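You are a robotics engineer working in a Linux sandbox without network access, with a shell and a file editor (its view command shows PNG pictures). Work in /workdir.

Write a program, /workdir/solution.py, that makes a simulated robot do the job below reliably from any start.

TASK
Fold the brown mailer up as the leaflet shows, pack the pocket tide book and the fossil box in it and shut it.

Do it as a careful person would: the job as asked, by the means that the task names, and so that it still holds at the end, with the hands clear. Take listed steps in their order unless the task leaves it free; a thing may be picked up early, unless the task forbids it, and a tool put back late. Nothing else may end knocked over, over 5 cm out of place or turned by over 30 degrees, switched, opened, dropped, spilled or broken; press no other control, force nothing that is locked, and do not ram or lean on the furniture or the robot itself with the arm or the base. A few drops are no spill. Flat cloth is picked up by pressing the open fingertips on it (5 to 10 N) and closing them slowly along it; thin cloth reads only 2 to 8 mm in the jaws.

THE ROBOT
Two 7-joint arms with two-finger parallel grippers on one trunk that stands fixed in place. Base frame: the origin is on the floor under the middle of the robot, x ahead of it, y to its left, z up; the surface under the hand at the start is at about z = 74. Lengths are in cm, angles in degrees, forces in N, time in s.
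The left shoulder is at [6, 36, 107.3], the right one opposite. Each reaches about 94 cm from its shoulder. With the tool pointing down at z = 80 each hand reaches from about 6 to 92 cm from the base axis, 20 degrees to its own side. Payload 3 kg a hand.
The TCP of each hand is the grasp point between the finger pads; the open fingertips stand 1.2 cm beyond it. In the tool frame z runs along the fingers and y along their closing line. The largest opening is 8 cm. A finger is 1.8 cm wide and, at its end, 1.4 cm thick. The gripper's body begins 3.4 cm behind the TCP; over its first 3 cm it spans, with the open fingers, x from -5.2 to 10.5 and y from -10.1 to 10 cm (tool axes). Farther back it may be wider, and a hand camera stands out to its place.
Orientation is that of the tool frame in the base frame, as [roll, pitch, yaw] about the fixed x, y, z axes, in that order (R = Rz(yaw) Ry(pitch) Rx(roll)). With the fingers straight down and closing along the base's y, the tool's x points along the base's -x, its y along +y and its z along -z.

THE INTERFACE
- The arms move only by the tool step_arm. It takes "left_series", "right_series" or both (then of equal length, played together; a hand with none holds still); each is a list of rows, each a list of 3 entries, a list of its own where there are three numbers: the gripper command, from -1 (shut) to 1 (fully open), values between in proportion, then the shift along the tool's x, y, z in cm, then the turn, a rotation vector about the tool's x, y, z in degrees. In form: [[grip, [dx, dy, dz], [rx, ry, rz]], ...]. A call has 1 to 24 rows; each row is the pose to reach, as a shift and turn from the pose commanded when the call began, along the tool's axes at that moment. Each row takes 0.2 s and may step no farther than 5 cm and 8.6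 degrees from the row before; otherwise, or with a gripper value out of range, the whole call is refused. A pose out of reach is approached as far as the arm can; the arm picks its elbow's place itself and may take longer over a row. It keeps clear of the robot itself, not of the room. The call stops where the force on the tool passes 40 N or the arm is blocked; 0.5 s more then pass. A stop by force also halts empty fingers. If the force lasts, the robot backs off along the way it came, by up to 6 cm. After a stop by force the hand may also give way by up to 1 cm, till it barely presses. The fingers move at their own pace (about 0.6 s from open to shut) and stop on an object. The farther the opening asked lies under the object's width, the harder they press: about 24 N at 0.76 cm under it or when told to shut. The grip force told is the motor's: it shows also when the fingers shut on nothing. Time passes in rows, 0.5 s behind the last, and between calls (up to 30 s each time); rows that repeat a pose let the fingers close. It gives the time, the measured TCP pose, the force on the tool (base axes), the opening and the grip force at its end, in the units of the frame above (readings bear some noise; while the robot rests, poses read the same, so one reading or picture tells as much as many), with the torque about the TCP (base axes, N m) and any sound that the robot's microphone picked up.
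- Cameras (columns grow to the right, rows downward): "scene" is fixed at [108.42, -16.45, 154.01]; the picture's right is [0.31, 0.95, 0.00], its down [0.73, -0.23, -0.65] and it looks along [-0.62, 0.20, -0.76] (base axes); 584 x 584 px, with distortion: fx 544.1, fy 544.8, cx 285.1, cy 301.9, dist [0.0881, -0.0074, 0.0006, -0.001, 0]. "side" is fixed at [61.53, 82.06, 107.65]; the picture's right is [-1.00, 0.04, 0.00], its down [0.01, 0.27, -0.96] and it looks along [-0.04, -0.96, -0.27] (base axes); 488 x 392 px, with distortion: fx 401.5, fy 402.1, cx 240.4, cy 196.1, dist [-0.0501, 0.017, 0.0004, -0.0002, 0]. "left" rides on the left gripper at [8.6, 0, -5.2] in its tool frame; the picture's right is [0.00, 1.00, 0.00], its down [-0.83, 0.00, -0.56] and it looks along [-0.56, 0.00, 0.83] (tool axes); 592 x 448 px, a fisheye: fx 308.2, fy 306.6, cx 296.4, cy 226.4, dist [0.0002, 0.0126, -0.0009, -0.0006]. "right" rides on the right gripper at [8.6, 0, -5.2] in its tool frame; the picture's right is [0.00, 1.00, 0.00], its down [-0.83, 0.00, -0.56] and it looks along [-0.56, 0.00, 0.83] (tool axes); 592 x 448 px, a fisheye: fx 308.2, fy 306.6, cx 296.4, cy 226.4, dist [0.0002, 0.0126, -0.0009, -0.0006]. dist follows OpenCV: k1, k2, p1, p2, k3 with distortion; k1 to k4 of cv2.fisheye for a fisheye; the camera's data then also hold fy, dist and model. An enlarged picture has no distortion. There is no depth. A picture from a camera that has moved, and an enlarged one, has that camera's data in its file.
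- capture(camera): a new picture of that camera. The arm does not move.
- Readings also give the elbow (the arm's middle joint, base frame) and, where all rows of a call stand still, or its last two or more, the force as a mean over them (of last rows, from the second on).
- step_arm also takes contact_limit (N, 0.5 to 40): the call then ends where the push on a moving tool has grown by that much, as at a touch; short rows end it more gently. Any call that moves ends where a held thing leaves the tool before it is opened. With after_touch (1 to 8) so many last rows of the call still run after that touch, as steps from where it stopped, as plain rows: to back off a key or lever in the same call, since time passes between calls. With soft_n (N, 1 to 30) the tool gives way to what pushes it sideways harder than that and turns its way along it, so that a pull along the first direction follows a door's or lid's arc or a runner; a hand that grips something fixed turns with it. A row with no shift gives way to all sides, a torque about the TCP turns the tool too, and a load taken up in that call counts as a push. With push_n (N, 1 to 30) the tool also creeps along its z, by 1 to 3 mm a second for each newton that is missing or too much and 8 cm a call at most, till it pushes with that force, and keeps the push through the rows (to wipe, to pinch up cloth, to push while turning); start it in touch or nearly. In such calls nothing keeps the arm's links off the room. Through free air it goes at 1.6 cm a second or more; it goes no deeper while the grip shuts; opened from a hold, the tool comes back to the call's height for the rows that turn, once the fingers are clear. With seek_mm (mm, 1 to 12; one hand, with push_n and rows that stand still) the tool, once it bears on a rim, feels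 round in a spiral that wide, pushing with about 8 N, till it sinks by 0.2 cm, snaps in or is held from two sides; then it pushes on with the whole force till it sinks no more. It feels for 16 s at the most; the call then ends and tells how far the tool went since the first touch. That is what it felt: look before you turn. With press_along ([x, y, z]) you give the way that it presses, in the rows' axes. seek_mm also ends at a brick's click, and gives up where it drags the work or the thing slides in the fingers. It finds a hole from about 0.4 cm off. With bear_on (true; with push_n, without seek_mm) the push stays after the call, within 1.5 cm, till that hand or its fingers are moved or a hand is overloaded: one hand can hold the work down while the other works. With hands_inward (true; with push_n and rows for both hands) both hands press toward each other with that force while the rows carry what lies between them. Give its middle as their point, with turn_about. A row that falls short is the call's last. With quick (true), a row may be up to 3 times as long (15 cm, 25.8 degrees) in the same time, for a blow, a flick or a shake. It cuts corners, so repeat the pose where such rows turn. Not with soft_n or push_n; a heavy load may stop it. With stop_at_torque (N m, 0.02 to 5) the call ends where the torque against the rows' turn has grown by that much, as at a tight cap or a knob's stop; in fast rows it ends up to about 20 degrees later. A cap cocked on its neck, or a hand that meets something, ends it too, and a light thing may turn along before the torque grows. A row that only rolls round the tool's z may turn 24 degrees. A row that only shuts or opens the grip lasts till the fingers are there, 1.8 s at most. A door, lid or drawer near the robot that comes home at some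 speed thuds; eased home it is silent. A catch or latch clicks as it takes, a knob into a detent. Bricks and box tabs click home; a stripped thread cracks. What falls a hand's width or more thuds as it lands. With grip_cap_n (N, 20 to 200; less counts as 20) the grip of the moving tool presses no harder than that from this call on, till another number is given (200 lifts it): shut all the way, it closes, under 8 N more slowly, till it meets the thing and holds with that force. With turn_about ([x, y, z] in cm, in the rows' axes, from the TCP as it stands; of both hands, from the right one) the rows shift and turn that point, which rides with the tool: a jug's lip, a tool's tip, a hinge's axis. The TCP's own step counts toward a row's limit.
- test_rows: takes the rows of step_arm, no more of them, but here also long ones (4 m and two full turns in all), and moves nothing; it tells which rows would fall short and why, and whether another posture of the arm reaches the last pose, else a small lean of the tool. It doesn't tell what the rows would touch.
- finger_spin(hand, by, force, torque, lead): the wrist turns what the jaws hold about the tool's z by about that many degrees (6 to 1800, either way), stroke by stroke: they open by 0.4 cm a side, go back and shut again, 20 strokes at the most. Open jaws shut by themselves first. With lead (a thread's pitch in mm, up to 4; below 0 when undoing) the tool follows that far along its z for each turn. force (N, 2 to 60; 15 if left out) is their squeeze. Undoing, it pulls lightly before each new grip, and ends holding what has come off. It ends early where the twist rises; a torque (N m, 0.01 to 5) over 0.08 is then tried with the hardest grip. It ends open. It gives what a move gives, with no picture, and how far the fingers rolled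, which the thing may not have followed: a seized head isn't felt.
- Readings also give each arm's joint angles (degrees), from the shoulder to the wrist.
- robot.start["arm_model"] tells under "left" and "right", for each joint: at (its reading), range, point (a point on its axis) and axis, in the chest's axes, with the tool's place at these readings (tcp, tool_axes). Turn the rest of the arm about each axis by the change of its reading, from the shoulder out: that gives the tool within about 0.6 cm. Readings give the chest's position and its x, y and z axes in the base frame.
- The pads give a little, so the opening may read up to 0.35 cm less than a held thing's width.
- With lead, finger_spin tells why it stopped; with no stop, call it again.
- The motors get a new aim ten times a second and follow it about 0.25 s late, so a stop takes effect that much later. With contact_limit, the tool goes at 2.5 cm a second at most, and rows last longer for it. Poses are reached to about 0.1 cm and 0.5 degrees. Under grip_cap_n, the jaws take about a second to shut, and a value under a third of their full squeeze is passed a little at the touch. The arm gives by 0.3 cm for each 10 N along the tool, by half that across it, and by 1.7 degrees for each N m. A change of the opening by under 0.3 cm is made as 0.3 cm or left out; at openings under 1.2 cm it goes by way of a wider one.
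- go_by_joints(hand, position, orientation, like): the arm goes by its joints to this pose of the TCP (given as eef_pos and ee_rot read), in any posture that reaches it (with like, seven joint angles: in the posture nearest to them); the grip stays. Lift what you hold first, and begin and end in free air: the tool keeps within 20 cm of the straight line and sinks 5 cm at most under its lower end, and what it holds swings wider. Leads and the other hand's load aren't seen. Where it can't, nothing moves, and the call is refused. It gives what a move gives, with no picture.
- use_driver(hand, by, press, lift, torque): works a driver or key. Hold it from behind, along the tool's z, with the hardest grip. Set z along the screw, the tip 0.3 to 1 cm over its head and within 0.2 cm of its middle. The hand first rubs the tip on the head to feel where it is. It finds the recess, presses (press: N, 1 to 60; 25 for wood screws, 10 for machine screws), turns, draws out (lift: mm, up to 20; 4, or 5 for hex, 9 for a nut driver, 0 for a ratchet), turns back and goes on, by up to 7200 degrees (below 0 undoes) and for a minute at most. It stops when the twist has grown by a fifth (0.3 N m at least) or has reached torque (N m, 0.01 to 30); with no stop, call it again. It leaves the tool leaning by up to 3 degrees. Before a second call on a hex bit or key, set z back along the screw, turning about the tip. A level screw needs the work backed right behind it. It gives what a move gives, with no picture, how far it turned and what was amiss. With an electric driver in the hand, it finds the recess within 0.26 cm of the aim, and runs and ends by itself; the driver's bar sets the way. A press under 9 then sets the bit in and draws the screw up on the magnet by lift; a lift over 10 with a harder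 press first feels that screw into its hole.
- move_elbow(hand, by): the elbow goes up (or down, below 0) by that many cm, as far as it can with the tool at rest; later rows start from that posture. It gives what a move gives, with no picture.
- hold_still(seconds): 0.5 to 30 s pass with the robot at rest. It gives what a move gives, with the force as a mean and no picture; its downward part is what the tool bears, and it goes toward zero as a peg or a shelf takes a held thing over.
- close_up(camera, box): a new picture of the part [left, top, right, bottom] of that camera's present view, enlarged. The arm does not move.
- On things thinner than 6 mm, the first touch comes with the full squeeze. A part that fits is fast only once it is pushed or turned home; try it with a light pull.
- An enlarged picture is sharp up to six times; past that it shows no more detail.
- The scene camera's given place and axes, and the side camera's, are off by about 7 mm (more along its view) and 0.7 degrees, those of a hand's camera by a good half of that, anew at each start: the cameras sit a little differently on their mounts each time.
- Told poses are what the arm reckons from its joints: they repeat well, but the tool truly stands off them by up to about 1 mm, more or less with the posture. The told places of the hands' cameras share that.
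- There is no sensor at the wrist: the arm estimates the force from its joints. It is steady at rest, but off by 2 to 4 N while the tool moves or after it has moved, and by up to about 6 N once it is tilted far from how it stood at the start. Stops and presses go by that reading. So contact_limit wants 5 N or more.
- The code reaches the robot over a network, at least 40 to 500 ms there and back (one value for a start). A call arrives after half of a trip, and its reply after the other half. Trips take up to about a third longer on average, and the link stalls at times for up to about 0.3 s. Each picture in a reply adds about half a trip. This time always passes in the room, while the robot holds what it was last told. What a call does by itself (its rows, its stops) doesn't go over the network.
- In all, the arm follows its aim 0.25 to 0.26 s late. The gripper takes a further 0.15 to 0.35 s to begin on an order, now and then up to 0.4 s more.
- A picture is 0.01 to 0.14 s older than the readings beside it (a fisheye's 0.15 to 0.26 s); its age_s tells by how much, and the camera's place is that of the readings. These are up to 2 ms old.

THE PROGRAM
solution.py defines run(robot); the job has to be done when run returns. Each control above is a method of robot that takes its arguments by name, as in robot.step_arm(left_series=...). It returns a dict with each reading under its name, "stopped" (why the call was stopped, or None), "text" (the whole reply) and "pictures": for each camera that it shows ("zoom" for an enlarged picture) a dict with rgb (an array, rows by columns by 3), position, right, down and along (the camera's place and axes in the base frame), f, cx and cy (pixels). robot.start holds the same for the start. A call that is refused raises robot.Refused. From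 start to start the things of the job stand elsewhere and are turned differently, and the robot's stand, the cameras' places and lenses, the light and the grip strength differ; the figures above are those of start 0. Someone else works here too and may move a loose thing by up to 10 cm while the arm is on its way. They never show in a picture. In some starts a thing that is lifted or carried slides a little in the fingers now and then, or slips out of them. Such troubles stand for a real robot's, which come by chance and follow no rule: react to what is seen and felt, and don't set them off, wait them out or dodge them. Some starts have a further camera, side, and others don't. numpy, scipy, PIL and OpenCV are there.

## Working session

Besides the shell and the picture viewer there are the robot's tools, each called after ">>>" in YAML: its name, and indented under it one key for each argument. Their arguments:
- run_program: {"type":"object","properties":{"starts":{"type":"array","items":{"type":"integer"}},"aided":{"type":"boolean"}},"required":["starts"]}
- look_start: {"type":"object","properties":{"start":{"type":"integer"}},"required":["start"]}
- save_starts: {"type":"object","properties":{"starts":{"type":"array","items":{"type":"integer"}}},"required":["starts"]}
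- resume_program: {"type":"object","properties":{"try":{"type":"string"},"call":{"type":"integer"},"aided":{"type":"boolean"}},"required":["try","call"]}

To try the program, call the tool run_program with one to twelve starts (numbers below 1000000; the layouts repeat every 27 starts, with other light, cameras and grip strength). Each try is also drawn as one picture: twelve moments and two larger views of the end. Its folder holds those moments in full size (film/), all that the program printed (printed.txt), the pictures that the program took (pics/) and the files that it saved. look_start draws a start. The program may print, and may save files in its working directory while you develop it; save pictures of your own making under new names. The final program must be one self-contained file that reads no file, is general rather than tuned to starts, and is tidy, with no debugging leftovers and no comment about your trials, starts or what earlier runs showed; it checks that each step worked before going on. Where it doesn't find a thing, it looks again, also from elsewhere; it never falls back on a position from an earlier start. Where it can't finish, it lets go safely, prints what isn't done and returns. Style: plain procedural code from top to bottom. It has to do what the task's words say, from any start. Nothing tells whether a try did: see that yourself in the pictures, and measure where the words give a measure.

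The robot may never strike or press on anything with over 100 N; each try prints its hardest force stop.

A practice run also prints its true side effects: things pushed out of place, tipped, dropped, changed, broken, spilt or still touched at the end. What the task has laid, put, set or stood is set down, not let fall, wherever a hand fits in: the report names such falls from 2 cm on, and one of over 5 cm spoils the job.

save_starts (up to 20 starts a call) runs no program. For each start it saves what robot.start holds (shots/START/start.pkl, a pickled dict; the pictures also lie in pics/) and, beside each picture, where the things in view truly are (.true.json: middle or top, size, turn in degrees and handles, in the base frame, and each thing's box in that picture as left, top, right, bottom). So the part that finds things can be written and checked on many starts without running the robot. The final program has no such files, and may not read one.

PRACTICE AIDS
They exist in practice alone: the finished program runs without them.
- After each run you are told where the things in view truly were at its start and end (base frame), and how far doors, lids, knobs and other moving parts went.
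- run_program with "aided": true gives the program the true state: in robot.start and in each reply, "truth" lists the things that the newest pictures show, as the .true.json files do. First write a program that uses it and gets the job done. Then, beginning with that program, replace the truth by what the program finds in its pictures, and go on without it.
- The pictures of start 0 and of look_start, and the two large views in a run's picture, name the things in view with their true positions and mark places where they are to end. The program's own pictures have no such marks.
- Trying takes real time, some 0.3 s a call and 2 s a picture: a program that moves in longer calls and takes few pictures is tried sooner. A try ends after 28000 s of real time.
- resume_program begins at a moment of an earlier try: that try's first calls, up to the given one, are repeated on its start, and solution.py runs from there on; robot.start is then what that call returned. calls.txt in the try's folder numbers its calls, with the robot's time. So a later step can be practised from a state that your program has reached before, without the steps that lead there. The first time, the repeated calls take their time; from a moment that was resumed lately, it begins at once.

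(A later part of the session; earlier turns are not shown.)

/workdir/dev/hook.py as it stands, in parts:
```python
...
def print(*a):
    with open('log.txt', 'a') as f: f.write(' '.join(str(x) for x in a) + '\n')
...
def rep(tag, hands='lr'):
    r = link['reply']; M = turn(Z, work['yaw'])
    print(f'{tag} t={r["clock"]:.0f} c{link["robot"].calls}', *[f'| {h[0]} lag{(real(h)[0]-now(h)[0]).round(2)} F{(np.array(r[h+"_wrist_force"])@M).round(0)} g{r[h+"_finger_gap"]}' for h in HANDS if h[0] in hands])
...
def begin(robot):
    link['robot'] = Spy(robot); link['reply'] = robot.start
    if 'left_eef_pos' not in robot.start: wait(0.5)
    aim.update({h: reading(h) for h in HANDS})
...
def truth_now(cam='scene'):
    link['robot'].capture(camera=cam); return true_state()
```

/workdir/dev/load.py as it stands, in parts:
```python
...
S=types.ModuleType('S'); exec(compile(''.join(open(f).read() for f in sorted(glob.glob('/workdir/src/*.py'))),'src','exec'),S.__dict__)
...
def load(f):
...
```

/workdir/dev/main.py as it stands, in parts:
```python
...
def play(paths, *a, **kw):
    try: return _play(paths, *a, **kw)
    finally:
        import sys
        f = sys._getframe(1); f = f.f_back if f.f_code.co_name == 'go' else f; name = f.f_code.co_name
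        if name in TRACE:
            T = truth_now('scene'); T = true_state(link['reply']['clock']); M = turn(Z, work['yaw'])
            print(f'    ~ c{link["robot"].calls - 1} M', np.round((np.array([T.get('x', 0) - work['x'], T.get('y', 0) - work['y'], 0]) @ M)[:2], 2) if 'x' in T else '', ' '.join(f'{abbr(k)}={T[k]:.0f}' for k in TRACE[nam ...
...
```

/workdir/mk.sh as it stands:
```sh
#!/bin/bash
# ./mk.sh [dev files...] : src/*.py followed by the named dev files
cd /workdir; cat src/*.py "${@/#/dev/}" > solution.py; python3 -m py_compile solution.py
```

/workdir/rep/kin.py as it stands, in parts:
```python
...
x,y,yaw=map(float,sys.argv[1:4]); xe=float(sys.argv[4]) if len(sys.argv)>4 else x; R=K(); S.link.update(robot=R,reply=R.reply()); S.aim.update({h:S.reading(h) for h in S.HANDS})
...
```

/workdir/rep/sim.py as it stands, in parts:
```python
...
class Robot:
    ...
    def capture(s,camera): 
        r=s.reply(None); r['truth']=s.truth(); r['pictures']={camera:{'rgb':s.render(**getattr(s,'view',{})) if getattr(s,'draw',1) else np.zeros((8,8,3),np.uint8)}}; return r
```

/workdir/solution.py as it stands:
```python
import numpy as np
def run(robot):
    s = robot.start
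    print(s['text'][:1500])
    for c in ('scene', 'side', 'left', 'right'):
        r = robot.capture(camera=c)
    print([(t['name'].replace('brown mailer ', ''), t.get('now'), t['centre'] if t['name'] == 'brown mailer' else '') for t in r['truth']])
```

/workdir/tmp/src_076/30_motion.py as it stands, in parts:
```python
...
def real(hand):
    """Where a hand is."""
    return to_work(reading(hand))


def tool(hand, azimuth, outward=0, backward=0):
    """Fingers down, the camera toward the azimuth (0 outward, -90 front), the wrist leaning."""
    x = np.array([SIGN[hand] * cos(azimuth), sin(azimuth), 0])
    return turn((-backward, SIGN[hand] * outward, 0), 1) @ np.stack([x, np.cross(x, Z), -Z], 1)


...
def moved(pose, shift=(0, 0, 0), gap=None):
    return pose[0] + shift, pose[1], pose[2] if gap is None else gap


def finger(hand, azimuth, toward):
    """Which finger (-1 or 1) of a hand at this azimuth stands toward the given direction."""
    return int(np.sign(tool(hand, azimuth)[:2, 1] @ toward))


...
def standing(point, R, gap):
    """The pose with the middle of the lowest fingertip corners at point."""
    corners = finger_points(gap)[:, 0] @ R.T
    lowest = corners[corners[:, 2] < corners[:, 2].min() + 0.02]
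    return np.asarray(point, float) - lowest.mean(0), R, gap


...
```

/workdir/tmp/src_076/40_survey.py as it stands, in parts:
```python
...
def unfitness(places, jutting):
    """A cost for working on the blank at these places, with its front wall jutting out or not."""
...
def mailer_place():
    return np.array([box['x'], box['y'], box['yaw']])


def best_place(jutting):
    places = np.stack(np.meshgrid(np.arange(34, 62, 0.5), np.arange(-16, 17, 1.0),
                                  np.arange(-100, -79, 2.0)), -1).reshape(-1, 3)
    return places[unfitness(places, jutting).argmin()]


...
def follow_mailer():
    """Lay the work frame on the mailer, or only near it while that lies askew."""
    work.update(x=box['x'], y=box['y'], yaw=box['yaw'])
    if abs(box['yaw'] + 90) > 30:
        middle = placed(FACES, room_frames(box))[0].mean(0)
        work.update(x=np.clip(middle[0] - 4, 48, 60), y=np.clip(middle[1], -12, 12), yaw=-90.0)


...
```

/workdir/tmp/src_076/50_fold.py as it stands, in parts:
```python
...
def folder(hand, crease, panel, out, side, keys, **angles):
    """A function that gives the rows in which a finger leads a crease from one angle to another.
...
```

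```bash
cd /workdir && cat > dev/x.py <<'E'
def run(robot):
    begin(robot); T = truth_now('scene'); T = truth_now('left'); T = truth_now('side')
    box.update({k: v for k, v in T.items() if k in box}); follow_mailer(); duty.update(left='working', right='holding the flap')
    fold = folder('left', 'front', 'front', FRONT, [finger('left', 0, FRONT)],
                  [(60, 3, 1.0, 6, 0, 5, -15), (110, 3, 2.6, 4, 0, 5, 0),
                   (130, 3, 1.8, 4, 0, 5, 0), (160, 3, 1.5, 4, 0, 5, 0)])
    first = min(np.arange(30, 60, .5), key=lambda a: np.linalg.norm(fold(a, a)[0][0] - real('left')[0]))
    print('first', first, real('left')[0] - fold(first, first)[0][0], T)
    rows = fold(first, 149)
    for k in range(0, 12):
        try: play({'left': rows[k:k + 1]})
        except Setback as e: print(e); break
        T = truth_now('side'); rep(f"row {k} f={T['front']:.0f} x={T['x']:.2f} yaw={T['yaw']:.1f} tip{(real('left')[0]).round(2)}", 'l')
        if k in (0, 5): link['robot'].capture(camera='right'); link['robot'].capture(camera='left')
E
./mk.sh hook.py main.py x.py
```

```text
(no output)
```

>>> resume_program:
  try: "078_start15"
  call: 138
  aided: true

```text
start 15: the program ran to its end; ended at 254 s after 31 calls; force stops 0; side effects: mailer front is still touched; mailer right inner is still touched; picture: runs/082_start15/film.png
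truly, at the start (base frame, cm): brown mailer middle [53.3, 15.9, 74.1], turned -103.0 degrees; pocket tide book middle [63.9, 49.0, 75.6], turned -126.0 degrees; brown mailer inside top [53.7, 15.9, 74.3], turned -103.0 degrees; fossil box middle [66.4, -20.6, 75.6], turned -26.0 degrees; loan board middle [63.9, 49.0, 74.4], turned 150.0 degrees; brown mailer left inner wall middle [57.3, 33.8, 74.1], turned to 0.0 degrees (shut 90.0, open 0.0); loan board middle [66.4, -20.6, 74.4], turned -123.0 degrees; brown mailer left wall top middle [56.6, 30.7, 74.1], turned to 0.0 degrees (shut 90.0, open 0.0); brown mailer right back ear middle [59.2, 3.4, 74.1], turned to 0.0 degrees (shut 90.0, open 0.0); brown mailer left front ear middle [47.5, 28.5, 74.1], turned to -0.0 degrees (shut 90.0, open 0.0); brown mailer right inner wall middle [49.3, -1.9, 74.1], turned to 0.0 degrees (shut 90.0, open 0.0); brown mailer right lid wing middle [67.9, 2.6, 74.1], turned to 0.0 degrees (shut 90.0, open 0.0); brown mailer left outer wall middle [55.9, 27.5, 74.1], turned to -0.0 degrees (shut 90.0, open 0.0); brown mailer right wall top middle [50.0, 1.2, 74.1], turned to 0.0 degrees (shut 90.0, open 0.0); brown mailer right outer wall middle [50.7, 4.4, 74.1], turned to -0.0 degrees (shut 90.0, open 0.0); brown mailer left back ear middle [64.0, 24.8, 74.1], turned to 0.0 degrees (shut 90.0, open 0.0)
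truly, at the end (base frame, cm): brown mailer middle [49.4, 1.5, 74.1], turned -92.0 degrees; pocket tide book middle [63.9, 49.0, 75.6], turned -126.0 degrees; brown mailer inside top [49.8, 1.4, 74.3], turned -92.0 degrees; fossil box middle [66.4, -20.6, 75.6], turned -26.0 degrees; brown mailer right wall top middle [49.0, -13.6, 74.1], turned to -0.4 degrees (shut 90.0, open 0.0); brown mailer right inner wall middle [48.9, -16.9, 74.1], turned to 0.4 degrees (shut 90.0, open 0.0); brown mailer front wall middle [44.0, 1.6, 77.1], turned to 93.1 degrees (shut 90.0, open 0.0); brown mailer right outer wall middle [49.1, -10.3, 74.2], turned to 0.0 degrees (shut 90.0, open 0.0); brown mailer right front ear middle [43.6, -9.4, 77.0], turned to 0.0 degrees (shut 90.0, open 0.0); brown mailer right back ear middle [56.9, -9.8, 75.9], turned to 0.1 degrees (shut 90.0, open 0.0); brown mailer back wall middle [57.4, 1.2, 76.0], turned to 38.5 degrees (shut 90.0, open 0.0); brown mailer left front ear middle [44.3, 12.6, 77.0], turned to 0.0 degrees (shut 90.0, open 0.0); brown mailer left outer wall middle [49.8, 13.3, 74.2], turned to 0.2 degrees (shut 90.0, open 0.0); brown mailer right lid wing middle [63.7, -8.9, 81.4], turned to 0.1 degrees (shut 90.0, open 0.0); brown mailer lid middle [64.0, 1.0, 81.3], turned to 0.8 degrees (shut 90.0, open 0.0); brown mailer left back ear middle [57.6, 12.2, 75.9], turned to 0.0 degrees (shut 90.0, open 0.0)
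truly, parts that move: brown mailer left inner wall turns from 90 (shut) to 0 (open) degrees: 0 at the start, 0 to 0 on the way, 0 at the end; brown mailer left wall top turns from 90 (shut) to 0 (open) degrees: 0 at the start, 0 to 0 on the way, -0 at the end; brown mailer right back ear turns from 90 (shut) to 0 (open) degrees: 0 at the start, 0 to 0.1 on the way, 0.1 at the end; brown mailer left front ear turns from 90 (shut) to 0 (open) degrees: -0 at the start, -0 to -0 on the way, 0 at the end; brown mailer right inner wall turns from 90 (shut) to 0 (open) degrees: 0 at the start, 0 to 0.5 on the way, 0.4 at the end; brown mailer right lid wing turns from 90 (shut) to 0 (open) degrees: 0 at the start, 0 to 0.1 on the way, 0.1 at the end; brown mailer left outer wall turns from 90 (shut) to 0 (open) degrees: -0 at the start, -0 to 0.2 on the way, 0.2 at the end; brown mailer right wall top turns from 90 (shut) to 0 (open) degrees: 0 at the start, -0.4 to 0 on the way, -0.4 at the end
```

```bash
cd /workdir && cut -c1-260 runs/082*/log.txt; ls runs/082*/pics | grep png | tr '\n' ' '
```

```text
first 42.5 [-0.01  0.03 -0.07] {'x': np.float64(49.4), 'y': np.float64(1.5), 'yaw': -92.0, 'floor': 0, 'right top': -0.3, 'right inner': 0.4, 'front': 44.2, 'right outer': -0.0, 'right front ear': 0.0, 'right back ear': 0.1, 'left front ear': 0.0, 'back': 38.7
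row 0 f=44 x=49.40 yaw=-92.0 tip[ 2.89 -7.1   4.73] t=239 c5 | l lag[ 0.03 -0.05 -0.02] F[ 1.  1. -0.] g5.98
row 1 f=48 x=49.40 yaw=-92.0 tip[ 3.04 -6.79  5.1 ] t=241 c9 | l lag[ 0.09 -0.06 -0.06] F[ 1. -0. -1.] g5.98
row 2 f=52 x=49.40 yaw=-92.0 tip[ 2.94 -6.4   5.44] t=242 c11 | l lag[ 0.07 -0.01 -0.07] F[ 2. -1. -2.] g5.98
row 3 f=57 x=49.40 yaw=-92.0 tip[ 2.91 -6.    5.79] t=243 c13 | l lag[ 0.03  0.03 -0.03] F[ 1. -1. -1.] g5.98
row 4 f=62 x=49.40 yaw=-92.0 tip[ 2.93 -5.58  5.97] t=244 c15 | l lag[ 0.04  0.05 -0.04] F[ 1. -1. -0.] g6.0
row 5 f=66 x=49.40 yaw=-92.0 tip[ 3.   -5.27  5.94] t=246 c17 | l lag[ 0.04 -0.03 -0.06] F[ 0. -1.  0.] g5.7
row 6 f=70 x=49.40 yaw=-92.0 tip[ 2.99 -4.88  5.87] t=247 c21 | l lag[ 0.07 -0.03 -0.07] F[ 0. -1.  0.] g5.7
row 7 f=76 x=49.40 yaw=-92.0 tip[ 3.01 -4.47  5.81] t=248 c23 | l lag[ 0.03 -0.02 -0.05] F[-1. -1.  1.] g5.34
row 8 f=80 x=49.40 yaw=-92.0 tip[ 3.04 -4.18  5.82] t=250 c25 | l lag[ 0.08 -0.13  0.09] F[-1. -3.  5.] g5.06
row 9 f=83 x=49.40 yaw=-92.0 tip[ 3.06 -3.87  5.64] t=251 c27 | l lag[ 0.09 -0.12  0.01] F[-1. -4.  0.] g5.08
row 10 f=88 x=49.40 yaw=-92.0 tip[ 3.08 -3.59  5.48] t=253 c29 | l lag[ 0.07 -0.12 -0.03] F[-1. -3. -0.] g4.83
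row 11 f=93 x=49.40 yaw=-92.0 tip[ 3.11 -3.31  5.4 ] t=254 c31 | l lag[ 0.09 -0.1   0.04] F[-1. -5.  1.] g4.58
170_scene.png 171_left.png 172_side.png 174_side.png 175_right.png 176_left.png 178_side.png 180_side.png 182_side.png 184_side.png 186_side.png 187_right.png 188_left.png 190_side.png 192_side.png 194_side.png 197_side.png 199_side.png 201_side.png 
```

```bash
cd /workdir && python3 - <<'E'
s=open('dev/x.py').read()
s=s[:s.index("    for k in range(0, 12)")]+'''    try: print(play({'left': rows}, contact_limit=6), link['reply']['stopped'])
    except Setback as e: print(e)
    T = truth_now('side'); rep(f"f={T['front']:.0f} x={T['x']:.2f} yaw={T['yaw']:.1f} tip{(real('left')[0]).round(2)}", 'lr')
    link['robot'].capture(camera='left'); link['robot'].capture(camera='right')
    link['robot'].close_up(camera='side', box=[250, 150, 400, 280])
'''
open('dev/x.py','w').write(s)
E
./mk.sh hook.py main.py x.py; ls rep; sed -n 1,80p rep/grid.py
```

```text
arms.py
clear.py
envelope.py
front.py
full.py
go.py
grid.py
kin.py
same.py
sim.py
slides.py
sweep.py
swivel.py
t0.py
"""python3 rep/kin.py x y yaw : kinematics only (reach, arm clearance) through all the steps"""
import sys; sys.path[:0]=['/workdir/rep','/workdir/dev']
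import arms,numpy as np
from load import S
from scipy.spatial.transform import Rotation as Rot
DOWN=np.diag([-1.,1,-1])
class K:
    def __init__(s):
        s.cmd={'left':(np.array([56.57,20.75,98.88]),DOWN),'right':(np.array([57.79,-16.18,103.24]),DOWN)}; s.g={'left':8,'right':8}; s.arm={h:arms.Arm(h) for h in s.cmd}; s.log=[]; s.worst=(99,); s.lims=set(); s.n=0; s.rows=0
    def reply(s):
        r={'stopped':None,'text':'','heard':'click click'}
        for h,(p,R) in s.cmd.items(): r[h+'_eef_pos']=p; r[h+'_ee_rot']=Rot.from_matrix(R).as_euler('xyz',degrees=True); r[h+'_finger_gap']=max(s.g[h],s.held); r[h+'_wrist_force']=[0,0,0]; r[h+'_grasp_force']=9
        for h in s.cmd: r[h+'_joint angles']=np.degrees(s.arm[h].q); r[h+'_elbow']=s.arm[h].elbow()
        return r
    def go_by_joints(s,hand,position,orientation,like):
        s.cmd[hand]=(np.array(position),Rot.from_euler('xyz',orientation,degrees=True).as_matrix()); s.arm[hand].nearest(*s.cmd[hand],like); s.resets+=1; return s.reply()
    resets=0; held=0; margin=(99,''); q2=99; Refused=KeyError
    def hold_still(s,seconds): return s.reply()
    def step_arm(s,left_series=None,right_series=None,**kw):
        ser={h:v for h,v in(('left',left_series),('right',right_series)) if v}; c=dict(s.cmd); s.n+=1; clear=(99,); bad={}; lim={}
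        for i in range(len(next(iter(ser.values())))):
            s.rows+=1
            for h,v in ser.items():
                p,R=c[h]; s.cmd[h]=(p+R@v[i][1],R@Rot.from_rotvec(v[i][2],degrees=True).as_matrix()); s.g[h]=4*v[i][0]+4
                e=s.arm[h].ik(*s.cmd[h]); a=s.arm[h]; m=np.degrees(np.minimum(a.q-a.lim[:,0],a.lim[:,1]-a.q))
                s.margin=min(s.margin,(m.min(),f'{h[0]}J{m.argmin()+1}c{s.n}')); s.q2=min(s.q2,np.degrees(a.q[1]))
                if e[0]>0.2 or e[1]>1: bad[h]=max(bad.get(h,0),*e)
            clear=min(clear,arms.gapbetween(s.arm['left'],s.arm['right'],True))
        if clear[0]<s.worst[0]: s.worst=(*clear,s.n)
        s.lims|={f'{h[0]}J{j}' for h,j in lim.items()}
        s.log+=[f'c{s.n} reach {h} {e:.1f}' for h,e in bad.items()]
        return s.reply()

def chain(a):
    x,y,yaw,only=a; R=K(); out={}; S.link.update(robot=R,reply=R.reply()); S.aim.update({h:S.reading(h) for h in S.HANDS}); S.duty.update(left=None,right=None)
    S.box.update(dict.fromkeys(S.PANELS,0.0)); S.look=lambda *a,**k:0; S.photograph=lambda *h:[None]*len(h); S.box.update(x=x,y=y,yaw=yaw); S.follow_mailer(); S.home(*S.HANDS)
    def aim(name): S.duty[S.GOODS[name][0]]='working'; S.go(S.GOODS[name][0],S.over_goods(name,14,8))
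    S.take_aim=aim; S.spot_goods=lambda *a:None; S.goods.update({'tide book':(66,30,20,.8),'fossil box':(60,-35,-15,.8)})
    def do(f,*a,held=0,**st):
        R.n=0; R.worst=(99,); R.held=held; R.log=[]; R.margin=(99,''); R.q2=99
        if not only or f in only: getattr(S,f)(*a); out[' '.join(map(str,[f,*a]))]=(R.margin,R.q2,R.worst,R.log)
        S.box.update({k.replace('_',' '):v for k,v in st.items()})
    do('raise_front',front=47); do('start_back',back=20); do('raise_back',back=45); do('overbend_front',front=89); do('overbend_back',back=91,left_front_ear=-14,right_front_ear=-14,left_back_ear=-23,right_back_ear=-23)
    for h in S.HANDS:
        for e in('back','front'): do('fold_ear',h,e); S.box[e]=76
    S.box.update(back=70,front=74); S.box.update({k:90 for k in S.PANELS if 'ear' in k}); S.release('left')
    for e in('back','front'): do('straighten_wall',e); S.box[e]=89
    for h in S.HANDS: do('raise_side',h,held=.25); S.box[h+' outer']=47; do('roll_side',h,2,held=.25); S.box[h+' outer']=90
    for n in S.GOODS: do('pack',n,held=S.GOODS[n][2])
    for h in S.HANDS: do('fold_wing',h,held=.9)
    do('crease_tuck',held=.9,tuck=16); do('shut_lid'); return out
if __name__=='__main__':
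    from multiprocessing import Pool
    import os
    only=sys.argv[1:]; P=eval(os.environ['P']) if 'P' in os.environ else [(47,0,-90),(47.5,5,-97),(47.5,-5,-83),(50,2,-94),(50,-4,-88),(53,6,-96),(53,-5,-84),(54.5,0,-90)]
    with Pool(2) as p: res=p.map(chain,[(*a,only) for a in P])
    for k in res[0]:
        print(k.ljust(22),'lim',' '.join('%3.0f%s'%(r[k][0][0],r[k][0][1][:3]) for r in res),'| q2 %.0f'%min(r[k][1] for r in res),'| arms %.1f %s~%s'%min(r[k][2] for r in res)[:3],*[f'P{i}:{r[k][3][-1]}' for i,r in enumerate(res) if r[k][3]])
```

>>> resume_program:
  try: "078_start15"
  call: 138
  aided: true

```text
start 15: the program ran to its end; ended at 244 s after 8 calls; force stops 0; side effects: mailer front is still touched; mailer right inner is still touched; picture: runs/083_start15/film.png
truly, at the start (base frame, cm): brown mailer middle [53.3, 15.9, 74.1], turned -103.0 degrees; pocket tide book middle [63.9, 49.0, 75.6], turned -126.0 degrees; brown mailer inside top [53.7, 15.9, 74.3], turned -103.0 degrees; fossil box middle [66.4, -20.6, 75.6], turned -26.0 degrees; loan board middle [63.9, 49.0, 74.4], turned 150.0 degrees; brown mailer left inner wall middle [57.3, 33.8, 74.1], turned to 0.0 degrees (shut 90.0, open 0.0); loan board middle [66.4, -20.6, 74.4], turned -123.0 degrees; brown mailer left wall top middle [56.6, 30.7, 74.1], turned to 0.0 degrees (shut 90.0, open 0.0); brown mailer right back ear middle [59.2, 3.4, 74.1], turned to 0.0 degrees (shut 90.0, open 0.0); brown mailer left front ear middle [47.5, 28.5, 74.1], turned to -0.0 degrees (shut 90.0, open 0.0); brown mailer right inner wall middle [49.3, -1.9, 74.1], turned to 0.0 degrees (shut 90.0, open 0.0); brown mailer right lid wing middle [67.9, 2.6, 74.1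], turned to 0.0 degrees (shut 90.0, open 0.0); brown mailer left outer wall middle [55.9, 27.5, 74.1], turned to -0.0 degrees (shut 90.0, open 0.0); brown mailer right wall top middle [50.0, 1.2, 74.1], turned to 0.0 degrees (shut 90.0, open 0.0); brown mailer right outer wall middle [50.7, 4.4, 74.1], turned to -0.0 degrees (shut 90.0, open 0.0); brown mailer left back ear middle [64.0, 24.8, 74.1], turned to 0.0 degrees (shut 90.0, open 0.0)
truly, at the end (base frame, cm): brown mailer middle [50.7, 1.4, 74.1], turned -92.0 degrees; pocket tide book middle [63.9, 49.0, 75.6], turned -126.0 degrees; brown mailer inside top [51.1, 1.4, 74.3], turned -92.0 degrees; fossil box middle [66.4, -20.6, 75.6], turned -26.0 degrees; brown mailer right wall top middle [50.3, -13.6, 74.2], turned to -0.2 degrees (shut 90.0, open 0.0); brown mailer right inner wall middle [50.2, -16.9, 74.1], turned to 0.2 degrees (shut 90.0, open 0.0); brown mailer front wall middle [46.7, 1.6, 76.6], turned to 124.4 degrees (shut 90.0, open 0.0); brown mailer right outer wall middle [50.4, -10.3, 74.2], turned to 0.0 degrees (shut 90.0, open 0.0); brown mailer right front ear middle [46.3, -9.4, 76.5], turned to -1.3 degrees (shut 90.0, open 0.0); brown mailer back wall middle [58.7, 1.2, 76.0], turned to 37.4 degrees (shut 90.0, open 0.0); brown mailer right back ear middle [58.3, -9.8, 75.9], turned to 0.1 degrees (shut 90.0, open 0.0); brown mailer left front ear middle [46.9, 12.5, 76.5], turned to -1.3 degrees (shut 90.0, open 0.0); brown mailer left outer wall middle [51.0, 13.2, 74.2], turned to 0.0 degrees (shut 90.0, open 0.0); brown mailer lid middle [65.4, 1.0, 81.1], turned to 0.5 degrees (shut 90.0, open 0.0); brown mailer left back ear middle [58.9, 12.2, 75.9], turned to 0.0 degrees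 (shut 90.0, open 0.0); brown mailer right lid wing middle [65.2, -8.8, 81.2], turned to 0.1 degrees (shut 90.0, open 0.0)
truly, parts that move: brown mailer left inner wall turns from 90 (shut) to 0 (open) degrees: 0 at the start, 0 to 0 on the way, 0 at the end; brown mailer left wall top turns from 90 (shut) to 0 (open) degrees: 0 at the start, 0 to 0 on the way, -0 at the end; brown mailer right back ear turns from 90 (shut) to 0 (open) degrees: 0 at the start, 0 to 0.1 on the way, 0.1 at the end; brown mailer left front ear turns from 90 (shut) to 0 (open) degrees: -0 at the start, -1.3 to -0 on the way, -1.3 at the end; brown mailer right inner wall turns from 90 (shut) to 0 (open) degrees: 0 at the start, 0 to 0.4 on the way, 0.2 at the end; brown mailer right lid wing turns from 90 (shut) to 0 (open) degrees: 0 at the start, 0 to 0.1 on the way, 0.1 at the end; brown mailer left outer wall turns from 90 (shut) to 0 (open) degrees: -0 at the start, -0 to 0.2 on the way, 0 at the end; brown mailer right wall top turns from 90 (shut) to 0 (open) degrees: 0 at the start, -0.3 to 0 on the way, -0.2 at the end
```

```bash
cd /workdir && cut -c1-260 runs/083*/log.txt; ls runs/083*/pics | grep png | tr '\n' ' '
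```

```text
first 42.5 [-0.01  0.03 -0.07] {'x': np.float64(49.4), 'y': np.float64(1.5), 'yaw': -92.0, 'floor': 0, 'right top': -0.3, 'right inner': 0.4, 'front': 44.2, 'right outer': -0.0, 'right front ear': 0.0, 'right back ear': 0.1, 'left front ear': 0.0, 'back': 38.7
  !! c4 stopped in row 23 (left hand): the force on the tool changed by as much as was asked; the commanded pose now lies on the row's line, as far along as the tool got
True stopped in row 23 (left hand): the force on the tool changed by as much as was asked; the commanded pose now lies on the row's line, as far along as the tool got
f=125 x=50.70 yaw=-92.0 tip[ 3.15 -0.05  4.98] t=244 c5 | l lag[0. 0. 0.] F[-1. -2.  1.] g4.0 | r lag[0. 0. 0.] F[-1.  0.  3.] g7.94
170_scene.png 171_left.png 172_side.png 174_side.png 175_left.png 176_right.png 177_zoom.png 
```

```bash
cd /workdir && cat > dev/x.py <<'E'
def run(robot):
    begin(robot); rng = np.random.default_rng(1)
    def sync():
        T = truth_now('side'); box.update({k: v for k, v in T.items() if k in box}); follow_mailer(); return T
    truth_now('scene'); truth_now('left'); sync(); duty.update(left='working', right='holding the flap')
    for n in range(4):
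      for ov in (0.5, 0.65, 0.8, 1.0, 1.2, 1.5, 1.8):
        sync()
        pose = standing((16.5, 0, 2 * HALF), tool('right', 0, 24), 8)
        if link['reply']['right_wrist_force'][2] < 20:
            go('right', (moved(pose, 0.4 * Z), 1.3), (moved(pose, -Z), 0.12))
        o = ov + rng.uniform(-.07, .07)
        fold = folder('left', 'front', 'front', FRONT, [finger('left', 0, FRONT)],
                  [(60, 3, o, 6, 0, 5, -15), (110, 3, 2.6, 4, 0, 5, 0), (130, 3, 1.8, 4, 0, 5, 0)])
        first = box['front'] - 2; p = fold(first, first)[0]
        go('left', (moved(p, -1.5 * V), 1), (p, .6)); x0 = box['x']
        try: hit = play({'left': fold(first, 92)}, contact_limit=12)
        except Setback as e: hit = str(e)
        T = truth_now('side'); F = np.round(link['reply']['left_wrist_force'])
        print(f"ov {o:.2f} first {first:.0f} hit {hit} f={T['front']:.0f} dx={T['x']-x0:.1f} F{F}")
        go('left', (moved(now('left'), -4.5 * V), 1))
E
./mk.sh hook.py main.py x.py
```

```text
(no output)
```

>>> resume_program:
  try: "078_start15"
  call: 138
  aided: true

```text
start 15: the program ran to its end; ended at 428 s after 145 calls; force stops 2, the hardest at 40 N; side effects: mailer right inner is still touched; picture: runs/084_start15/film.png
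truly, at the start (base frame, cm): brown mailer middle [53.3, 15.9, 74.1], turned -103.0 degrees; pocket tide book middle [63.9, 49.0, 75.6], turned -126.0 degrees; brown mailer inside top [53.7, 15.9, 74.3], turned -103.0 degrees; fossil box middle [66.4, -20.6, 75.6], turned -26.0 degrees; loan board middle [63.9, 49.0, 74.4], turned 150.0 degrees; brown mailer left inner wall middle [57.3, 33.8, 74.1], turned to 0.0 degrees (shut 90.0, open 0.0); loan board middle [66.4, -20.6, 74.4], turned -123.0 degrees; brown mailer left wall top middle [56.6, 30.7, 74.1], turned to 0.0 degrees (shut 90.0, open 0.0); brown mailer right back ear middle [59.2, 3.4, 74.1], turned to 0.0 degrees (shut 90.0, open 0.0); brown mailer left front ear middle [47.5, 28.5, 74.1], turned to -0.0 degrees (shut 90.0, open 0.0); brown mailer right inner wall middle [49.3, -1.9, 74.1], turned to 0.0 degrees (shut 90.0, open 0.0); brown mailer right lid wing middle [67.9, 2.6, 74.1], turned to 0.0 degrees (shut 90.0, open 0.0); brown mailer left outer wall middle [55.9, 27.5, 74.1], turned to -0.0 degrees (shut 90.0, open 0.0); brown mailer right wall top middle [50.0, 1.2, 74.1], turned to 0.0 degrees (shut 90.0, open 0.0); brown mailer right outer wall middle [50.7, 4.4, 74.1], turned to -0.0 degrees (shut 90.0, open 0.0); brown mailer left back ear middle [64.0, 24.8, 74.1], turned to 0.0 degrees (shut 90.0, open 0.0)
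truly, at the end (base frame, cm): brown mailer middle [54.1, -0.4, 74.2], turned -107.0 degrees; pocket tide book middle [63.9, 49.0, 75.6], turned -126.0 degrees; brown mailer inside top [54.5, -0.5, 74.3], turned -107.0 degrees; fossil box middle [66.4, -20.6, 75.6], turned -26.0 degrees; brown mailer right wall top middle [49.8, -14.8, 74.1], turned to 0.2 degrees (shut 90.0, open 0.0); brown mailer right inner wall middle [48.8, -17.9, 74.1], turned to 0.6 degrees (shut 90.0, open 0.0); brown mailer front wall middle [47.0, 1.8, 76.5], turned to 52.3 degrees (shut 90.0, open 0.0); brown mailer right outer wall middle [50.7, -11.7, 74.2], turned to -1.1 degrees (shut 90.0, open 0.0); brown mailer right front ear middle [43.9, -8.8, 76.5], turned to 0.0 degrees (shut 90.0, open 0.0); brown mailer right back ear middle [58.6, -13.2, 75.9], turned to 0.1 degrees (shut 90.0, open 0.0); brown mailer left front ear middle [50.2, 12.3, 76.4], turned to 0.0 degrees (shut 90.0, open 0.0); brown mailer back wall middle [61.8, -2.7, 75.9], turned to 35.1 degrees (shut 90.0, open 0.0); brown mailer right lid wing middle [65.7, -14.1, 80.9], turned to 0.1 degrees (shut 90.0, open 0.0); brown mailer left outer wall middle [57.5, 10.9, 74.2], turned to 0.3 degrees (shut 90.0, open 0.0); loan board middle [66.4, -20.6, 74.4], turned -123.0 degrees; brown mailer left wall top middle [58.4, 14.1, 74.2], turned to 0.1 degrees (shut 90.0, open 0.0)
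truly, parts that move: brown mailer left inner wall turns from 90 (shut) to 0 (open) degrees: 0 at the start, 0 to 0 on the way, 0 at the end; brown mailer left wall top turns from 90 (shut) to 0 (open) degrees: 0 at the start, 0 to 0.1 on the way, 0.1 at the end; brown mailer right back ear turns from 90 (shut) to 0 (open) degrees: 0 at the start, 0 to 0.1 on the way, 0.1 at the end; brown mailer left front ear turns from 90 (shut) to 0 (open) degrees: -0 at the start, -0 to -0 on the way, 0 at the end; brown mailer right inner wall turns from 90 (shut) to 0 (open) degrees: 0 at the start, 0 to 0.7 on the way, 0.6 at the end; brown mailer right lid wing turns from 90 (shut) to 0 (open) degrees: 0 at the start, 0 to 0.1 on the way, 0.1 at the end; brown mailer left outer wall turns from 90 (shut) to 0 (open) degrees: -0 at the start, -0 to 0.7 on the way, 0.3 at the end; brown mailer right wall top turns from 90 (shut) to 0 (open) degrees: 0 at the start, -0.5 to 0.3 on the way, 0.2 at the end
```

```bash
cd /workdir && cut -c1-140 runs/084*/log.txt
```

```text
ov 0.50 first 42 hit False f=88 dx=0.0 F[-4. -0.  0.]
ov 0.71 first 44 hit False f=89 dx=0.0 F[-4. -1.  2.]
ov 0.75 first 45 hit False f=88 dx=0.0 F[-3.  1.  1.]
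ov 1.06 first 46 hit False f=89 dx=0.0 F[-3. -0.  0.]
  !! c26 stopped in row 9 (left hand): the force on the tool passed its limit at 40 N (the readings are from after the stop); the commanded 
ov 1.17 first 47 hit True f=57 dx=2.4 F[-0.  0. -0.]
  !! c32 stopped in row 10 (left hand): the force on the tool passed its limit at 40 N (the readings are from after the stop); the commanded
ov 1.49 first 47 hit True f=61 dx=2.1 F[-1. -1. -1.]
ov 1.85 first 47 hit False f=88 dx=0.1 F[-3.  2. -1.]
ov 0.49 first 47 hit False f=91 dx=0.0 F[-3.  1.  1.]
ov 0.66 first 48 hit False f=90 dx=0.0 F[-3.  2.  0.]
ov 0.73 first 49 hit False f=91 dx=0.0 F[-3.  1.  0.]
ov 1.04 first 49 hit False f=91 dx=0.0 F[-4.  0. -2.]
ov 1.21 first 50 hit False f=91 dx=0.0 F[-3. -0. -1.]
ov 1.48 first 50 hit False f=91 dx=0.0 F[-3.  1. -1.]
ov 1.84 first 50 hit False f=89 dx=0.0 F[-3.  2. -2.]
ov 0.47 first 50 hit False f=90 dx=0.0 F[-2.  1. -0.]
ov 0.64 first 50 hit False f=91 dx=0.0 F[-3.  1.  0.]
ov 0.75 first 50 hit False f=91 dx=0.0 F[-3.  2. -0.]
ov 0.99 first 50 hit False f=90 dx=0.0 F[-3.  3.  0.]
ov 1.16 first 50 hit False f=90 dx=0.0 F[-3.  0.  0.]
ov 1.47 first 50 hit False f=90 dx=0.0 F[-3.  2. -0.]
ov 1.84 first 50 hit False f=90 dx=0.0 F[-2.  1. -1.]
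ov 0.47 first 50 hit False f=90 dx=0.0 F[-2.  1. -0.]
ov 0.65 first 50 hit False f=90 dx=0.0 F[-3. -0. -0.]
ov 0.87 first 50 hit False f=91 dx=0.0 F[-3.  0. -2.]
ov 1.06 first 50 hit False f=90 dx=0.0 F[-3. -0.  0.]
ov 1.23 first 50 hit False f=90 dx=0.0 F[-3.  1. -0.]
ov 1.51 first 50 hit False f=90 dx=0.0 F[-3.  2. -1.]
ov 1.77 first 50 hit False f=90 dx=0.0 F[-2.  2. -2.]
```

```bash
cd /workdir && python3 - <<'E'
import cv2,numpy as np
a=cv2.imread('runs/078_start15/pics/027_left.png'); b=cv2.imread('runs/078_start15/pics/113_left.png'); c=cv2.imread('runs/078_start15/pics/178_left.png'); d=cv2.imread('runs/083_start15/pics/175_left.png')
f=lambda im,x0,y0,x1,y1:cv2.resize(im[y0:y1,x0:x1],(480,600),interpolation=cv2.INTER_CUBIC)
cv2.imwrite('tmp/a.png',np.hstack([f(b,240,100,384,280),cv2.resize(d,(792,600))]))
E
grep -E "^\[(2[0-9]|3[0-3])," runs/084*/joints.txt | cut -c1-130
```

```text
[20, [42.54, -1.24, 78.9], [164.9, 5.2, 87.0], [-7.7, 39.3, 47.2, 131.1, -86.8, 29.4, 17.6], [-0.1, -1.0, 0.4], [49.04, -14.92, 75
[21, [45.77, -1.43, 79.51], [174.5, 5.0, 87.4], [-13.3, 44.9, 51.7, 125.8, -68.0, 34.0, -4.1], [-2.8, -0.2, 0.4], [49.04, -14.92, 
[23, [41.41, -1.23, 79.46], [174.3, 5.0, 87.5], [-13.1, 41.8, 52.6, 131.7, -71.3, 31.9, 2.8], [0.7, 0.5, -1.9], [49.04, -14.92, 75
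[25, [42.64, -1.23, 78.87], [165.0, 5.0, 87.3], [-6.8, 38.7, 46.3, 131.0, -85.9, 29.1, 17.4], [0.7, -0.7, -0.6], [49.04, -14.92, 7
[26, [44.93, -1.43, 79.73], [169.9, 5.0, 87.5], [-10.3, 41.1, 49.0, 128.1, -74.3, 30.8, 3.9], [-0.5, 0.5, -0.3], [49.04, -14.88, 7
[28, [40.4, -1.28, 79.72], [169.8, 5.0, 87.4], [-9.0, 37.3, 49.3, 133.8, -77.0, 28.7, 11.0], [0.5, -1.4, -0.4], [49.03, -14.92, 75
[30, [40.37, -1.24, 79.73], [169.8, 5.0, 87.5], [-9.1, 37.4, 49.4, 133.8, -76.9, 28.7, 10.9], [0.1, -1.6, -0.7], [49.14, -15.37, 7
[31, [44.82, -1.11, 78.61], [165.2, 5.0, 79.3], [-7.6, 40.6, 44.7, 128.5, -84.5, 26.3, 5.3], [0.7, -0.7, 0.1], [49.14, -15.37, 75.
[32, [47.1, -1.54, 79.66], [171.2, 4.9, 79.4], [-12.1, 44.1, 49.8, 125.0, -70.6, 31.6, -10.3], [-0.6, -0.8, -1.4], [49.16, -15.34,
```

View /workdir/tmp/a.png

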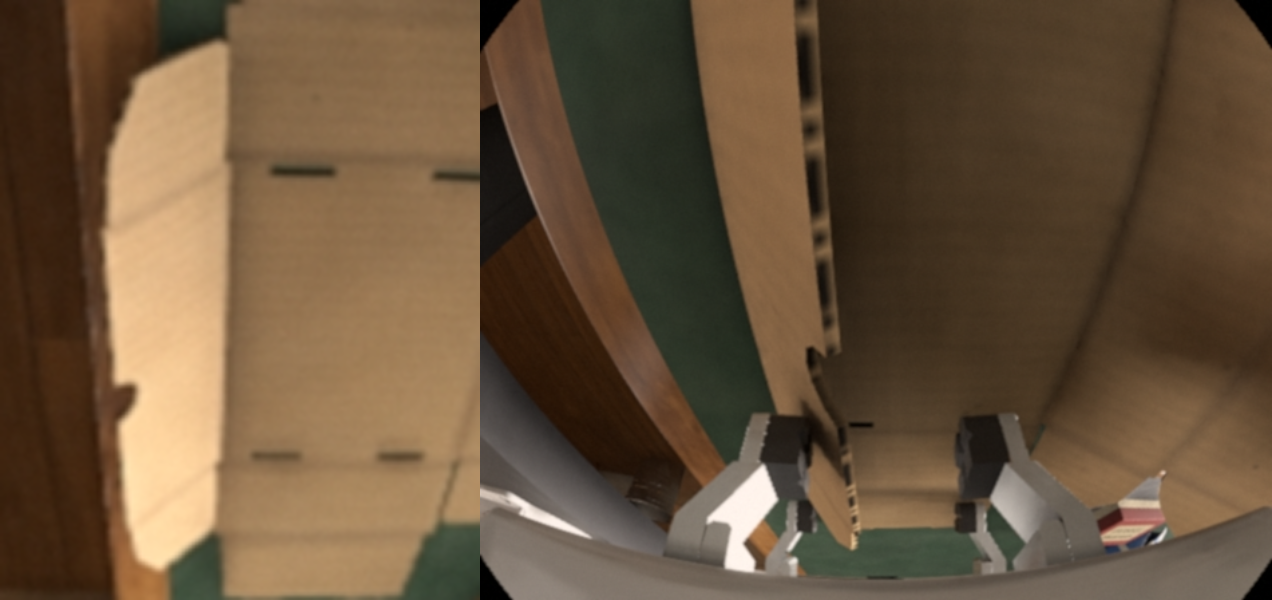

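```bash
cd /workdir && cat dev/ed.py && python3 - <<'E'
import sys; sys.path.insert(0,'dev')
from load import *
for d in sorted(glob.glob('runs/07[235]*')):
    st=[]
    with open(d+'/state.pkl','rb') as g:
        try:
            while 1: st.append(pickle.load(g))
        except EOFError: pass
    S.desk.update(st[0]['G']['desk']); b=S.unfitness(S.best_place(False),False); r=[]
    for x in st:
        if x['G']['box']['back']>14: S.box.update(x['G']['box']); r.append((S.unfitness(S.mailer_place(),False)-b,*S.mailer_place()))
    print(d[5:],S.best_place(False),round(b,1),np.round(max(r),1))
E
```

```text
def edit(p,*pairs):
    s=open(p).read()
    for a,b in pairs:
        assert s.count(a)==1,(p,a,s.count(a)); s=s.replace(a,b)
    open(p,'w').write(s)
def between(p,a,b,new):
    s=open(p).read(); i=s.index(a); j=s.index(b,i) if b else len(s); open(p,'w').write(s[:i]+new+s[j:])
072_start1 [ 50.   0. -90.] 0.0 [  0.4  49.9   0.4 -93.3]
072_start2 [ 50.   0. -90.] 0.0 [  0.9  49.8   0.4 -94.6]
072_start3 [ 51.5   0.  -90. ] 0.5 [  1.4  50.6   0.6 -89.7]
072_start4 [ 50.   2. -90.] 0.2 [  0.9  48.2   2.  -93.3]
073_start13 [ 50.   2. -90.] 0.2 [  0.9  48.6   1.4 -93.4]
073_start5 [ 51.5   0.  -90. ] 0.5 [  0.7  52.1   0.5 -93.4]
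073_start6 [ 50.   0. -90.] 0.0 [  4.2  49.3  -2.4 -99.8]
073_start8 [ 49.   9. -86.] 5.4 [  6.6  49.   10.  -96.2]
075_start10 [ 50.   0. -90.] 0.0 [  0.3  50.5   0.3 -92.6]
075_start11 [ 50.   2. -90.] 0.2 [  1.2  49.8   1.5 -92.9]
075_start12 [ 49.5   1.  -90. ] 0.1 [  0.9  48.7   1.4 -94. ]
075_start35 [ 49.   9. -86.] 5.4 [  1.9  49.6   9.5 -90.6]
075_start9 [ 50.   2. -90.] 0.2 [  1.8  50.3   1.9 -94.3]
```

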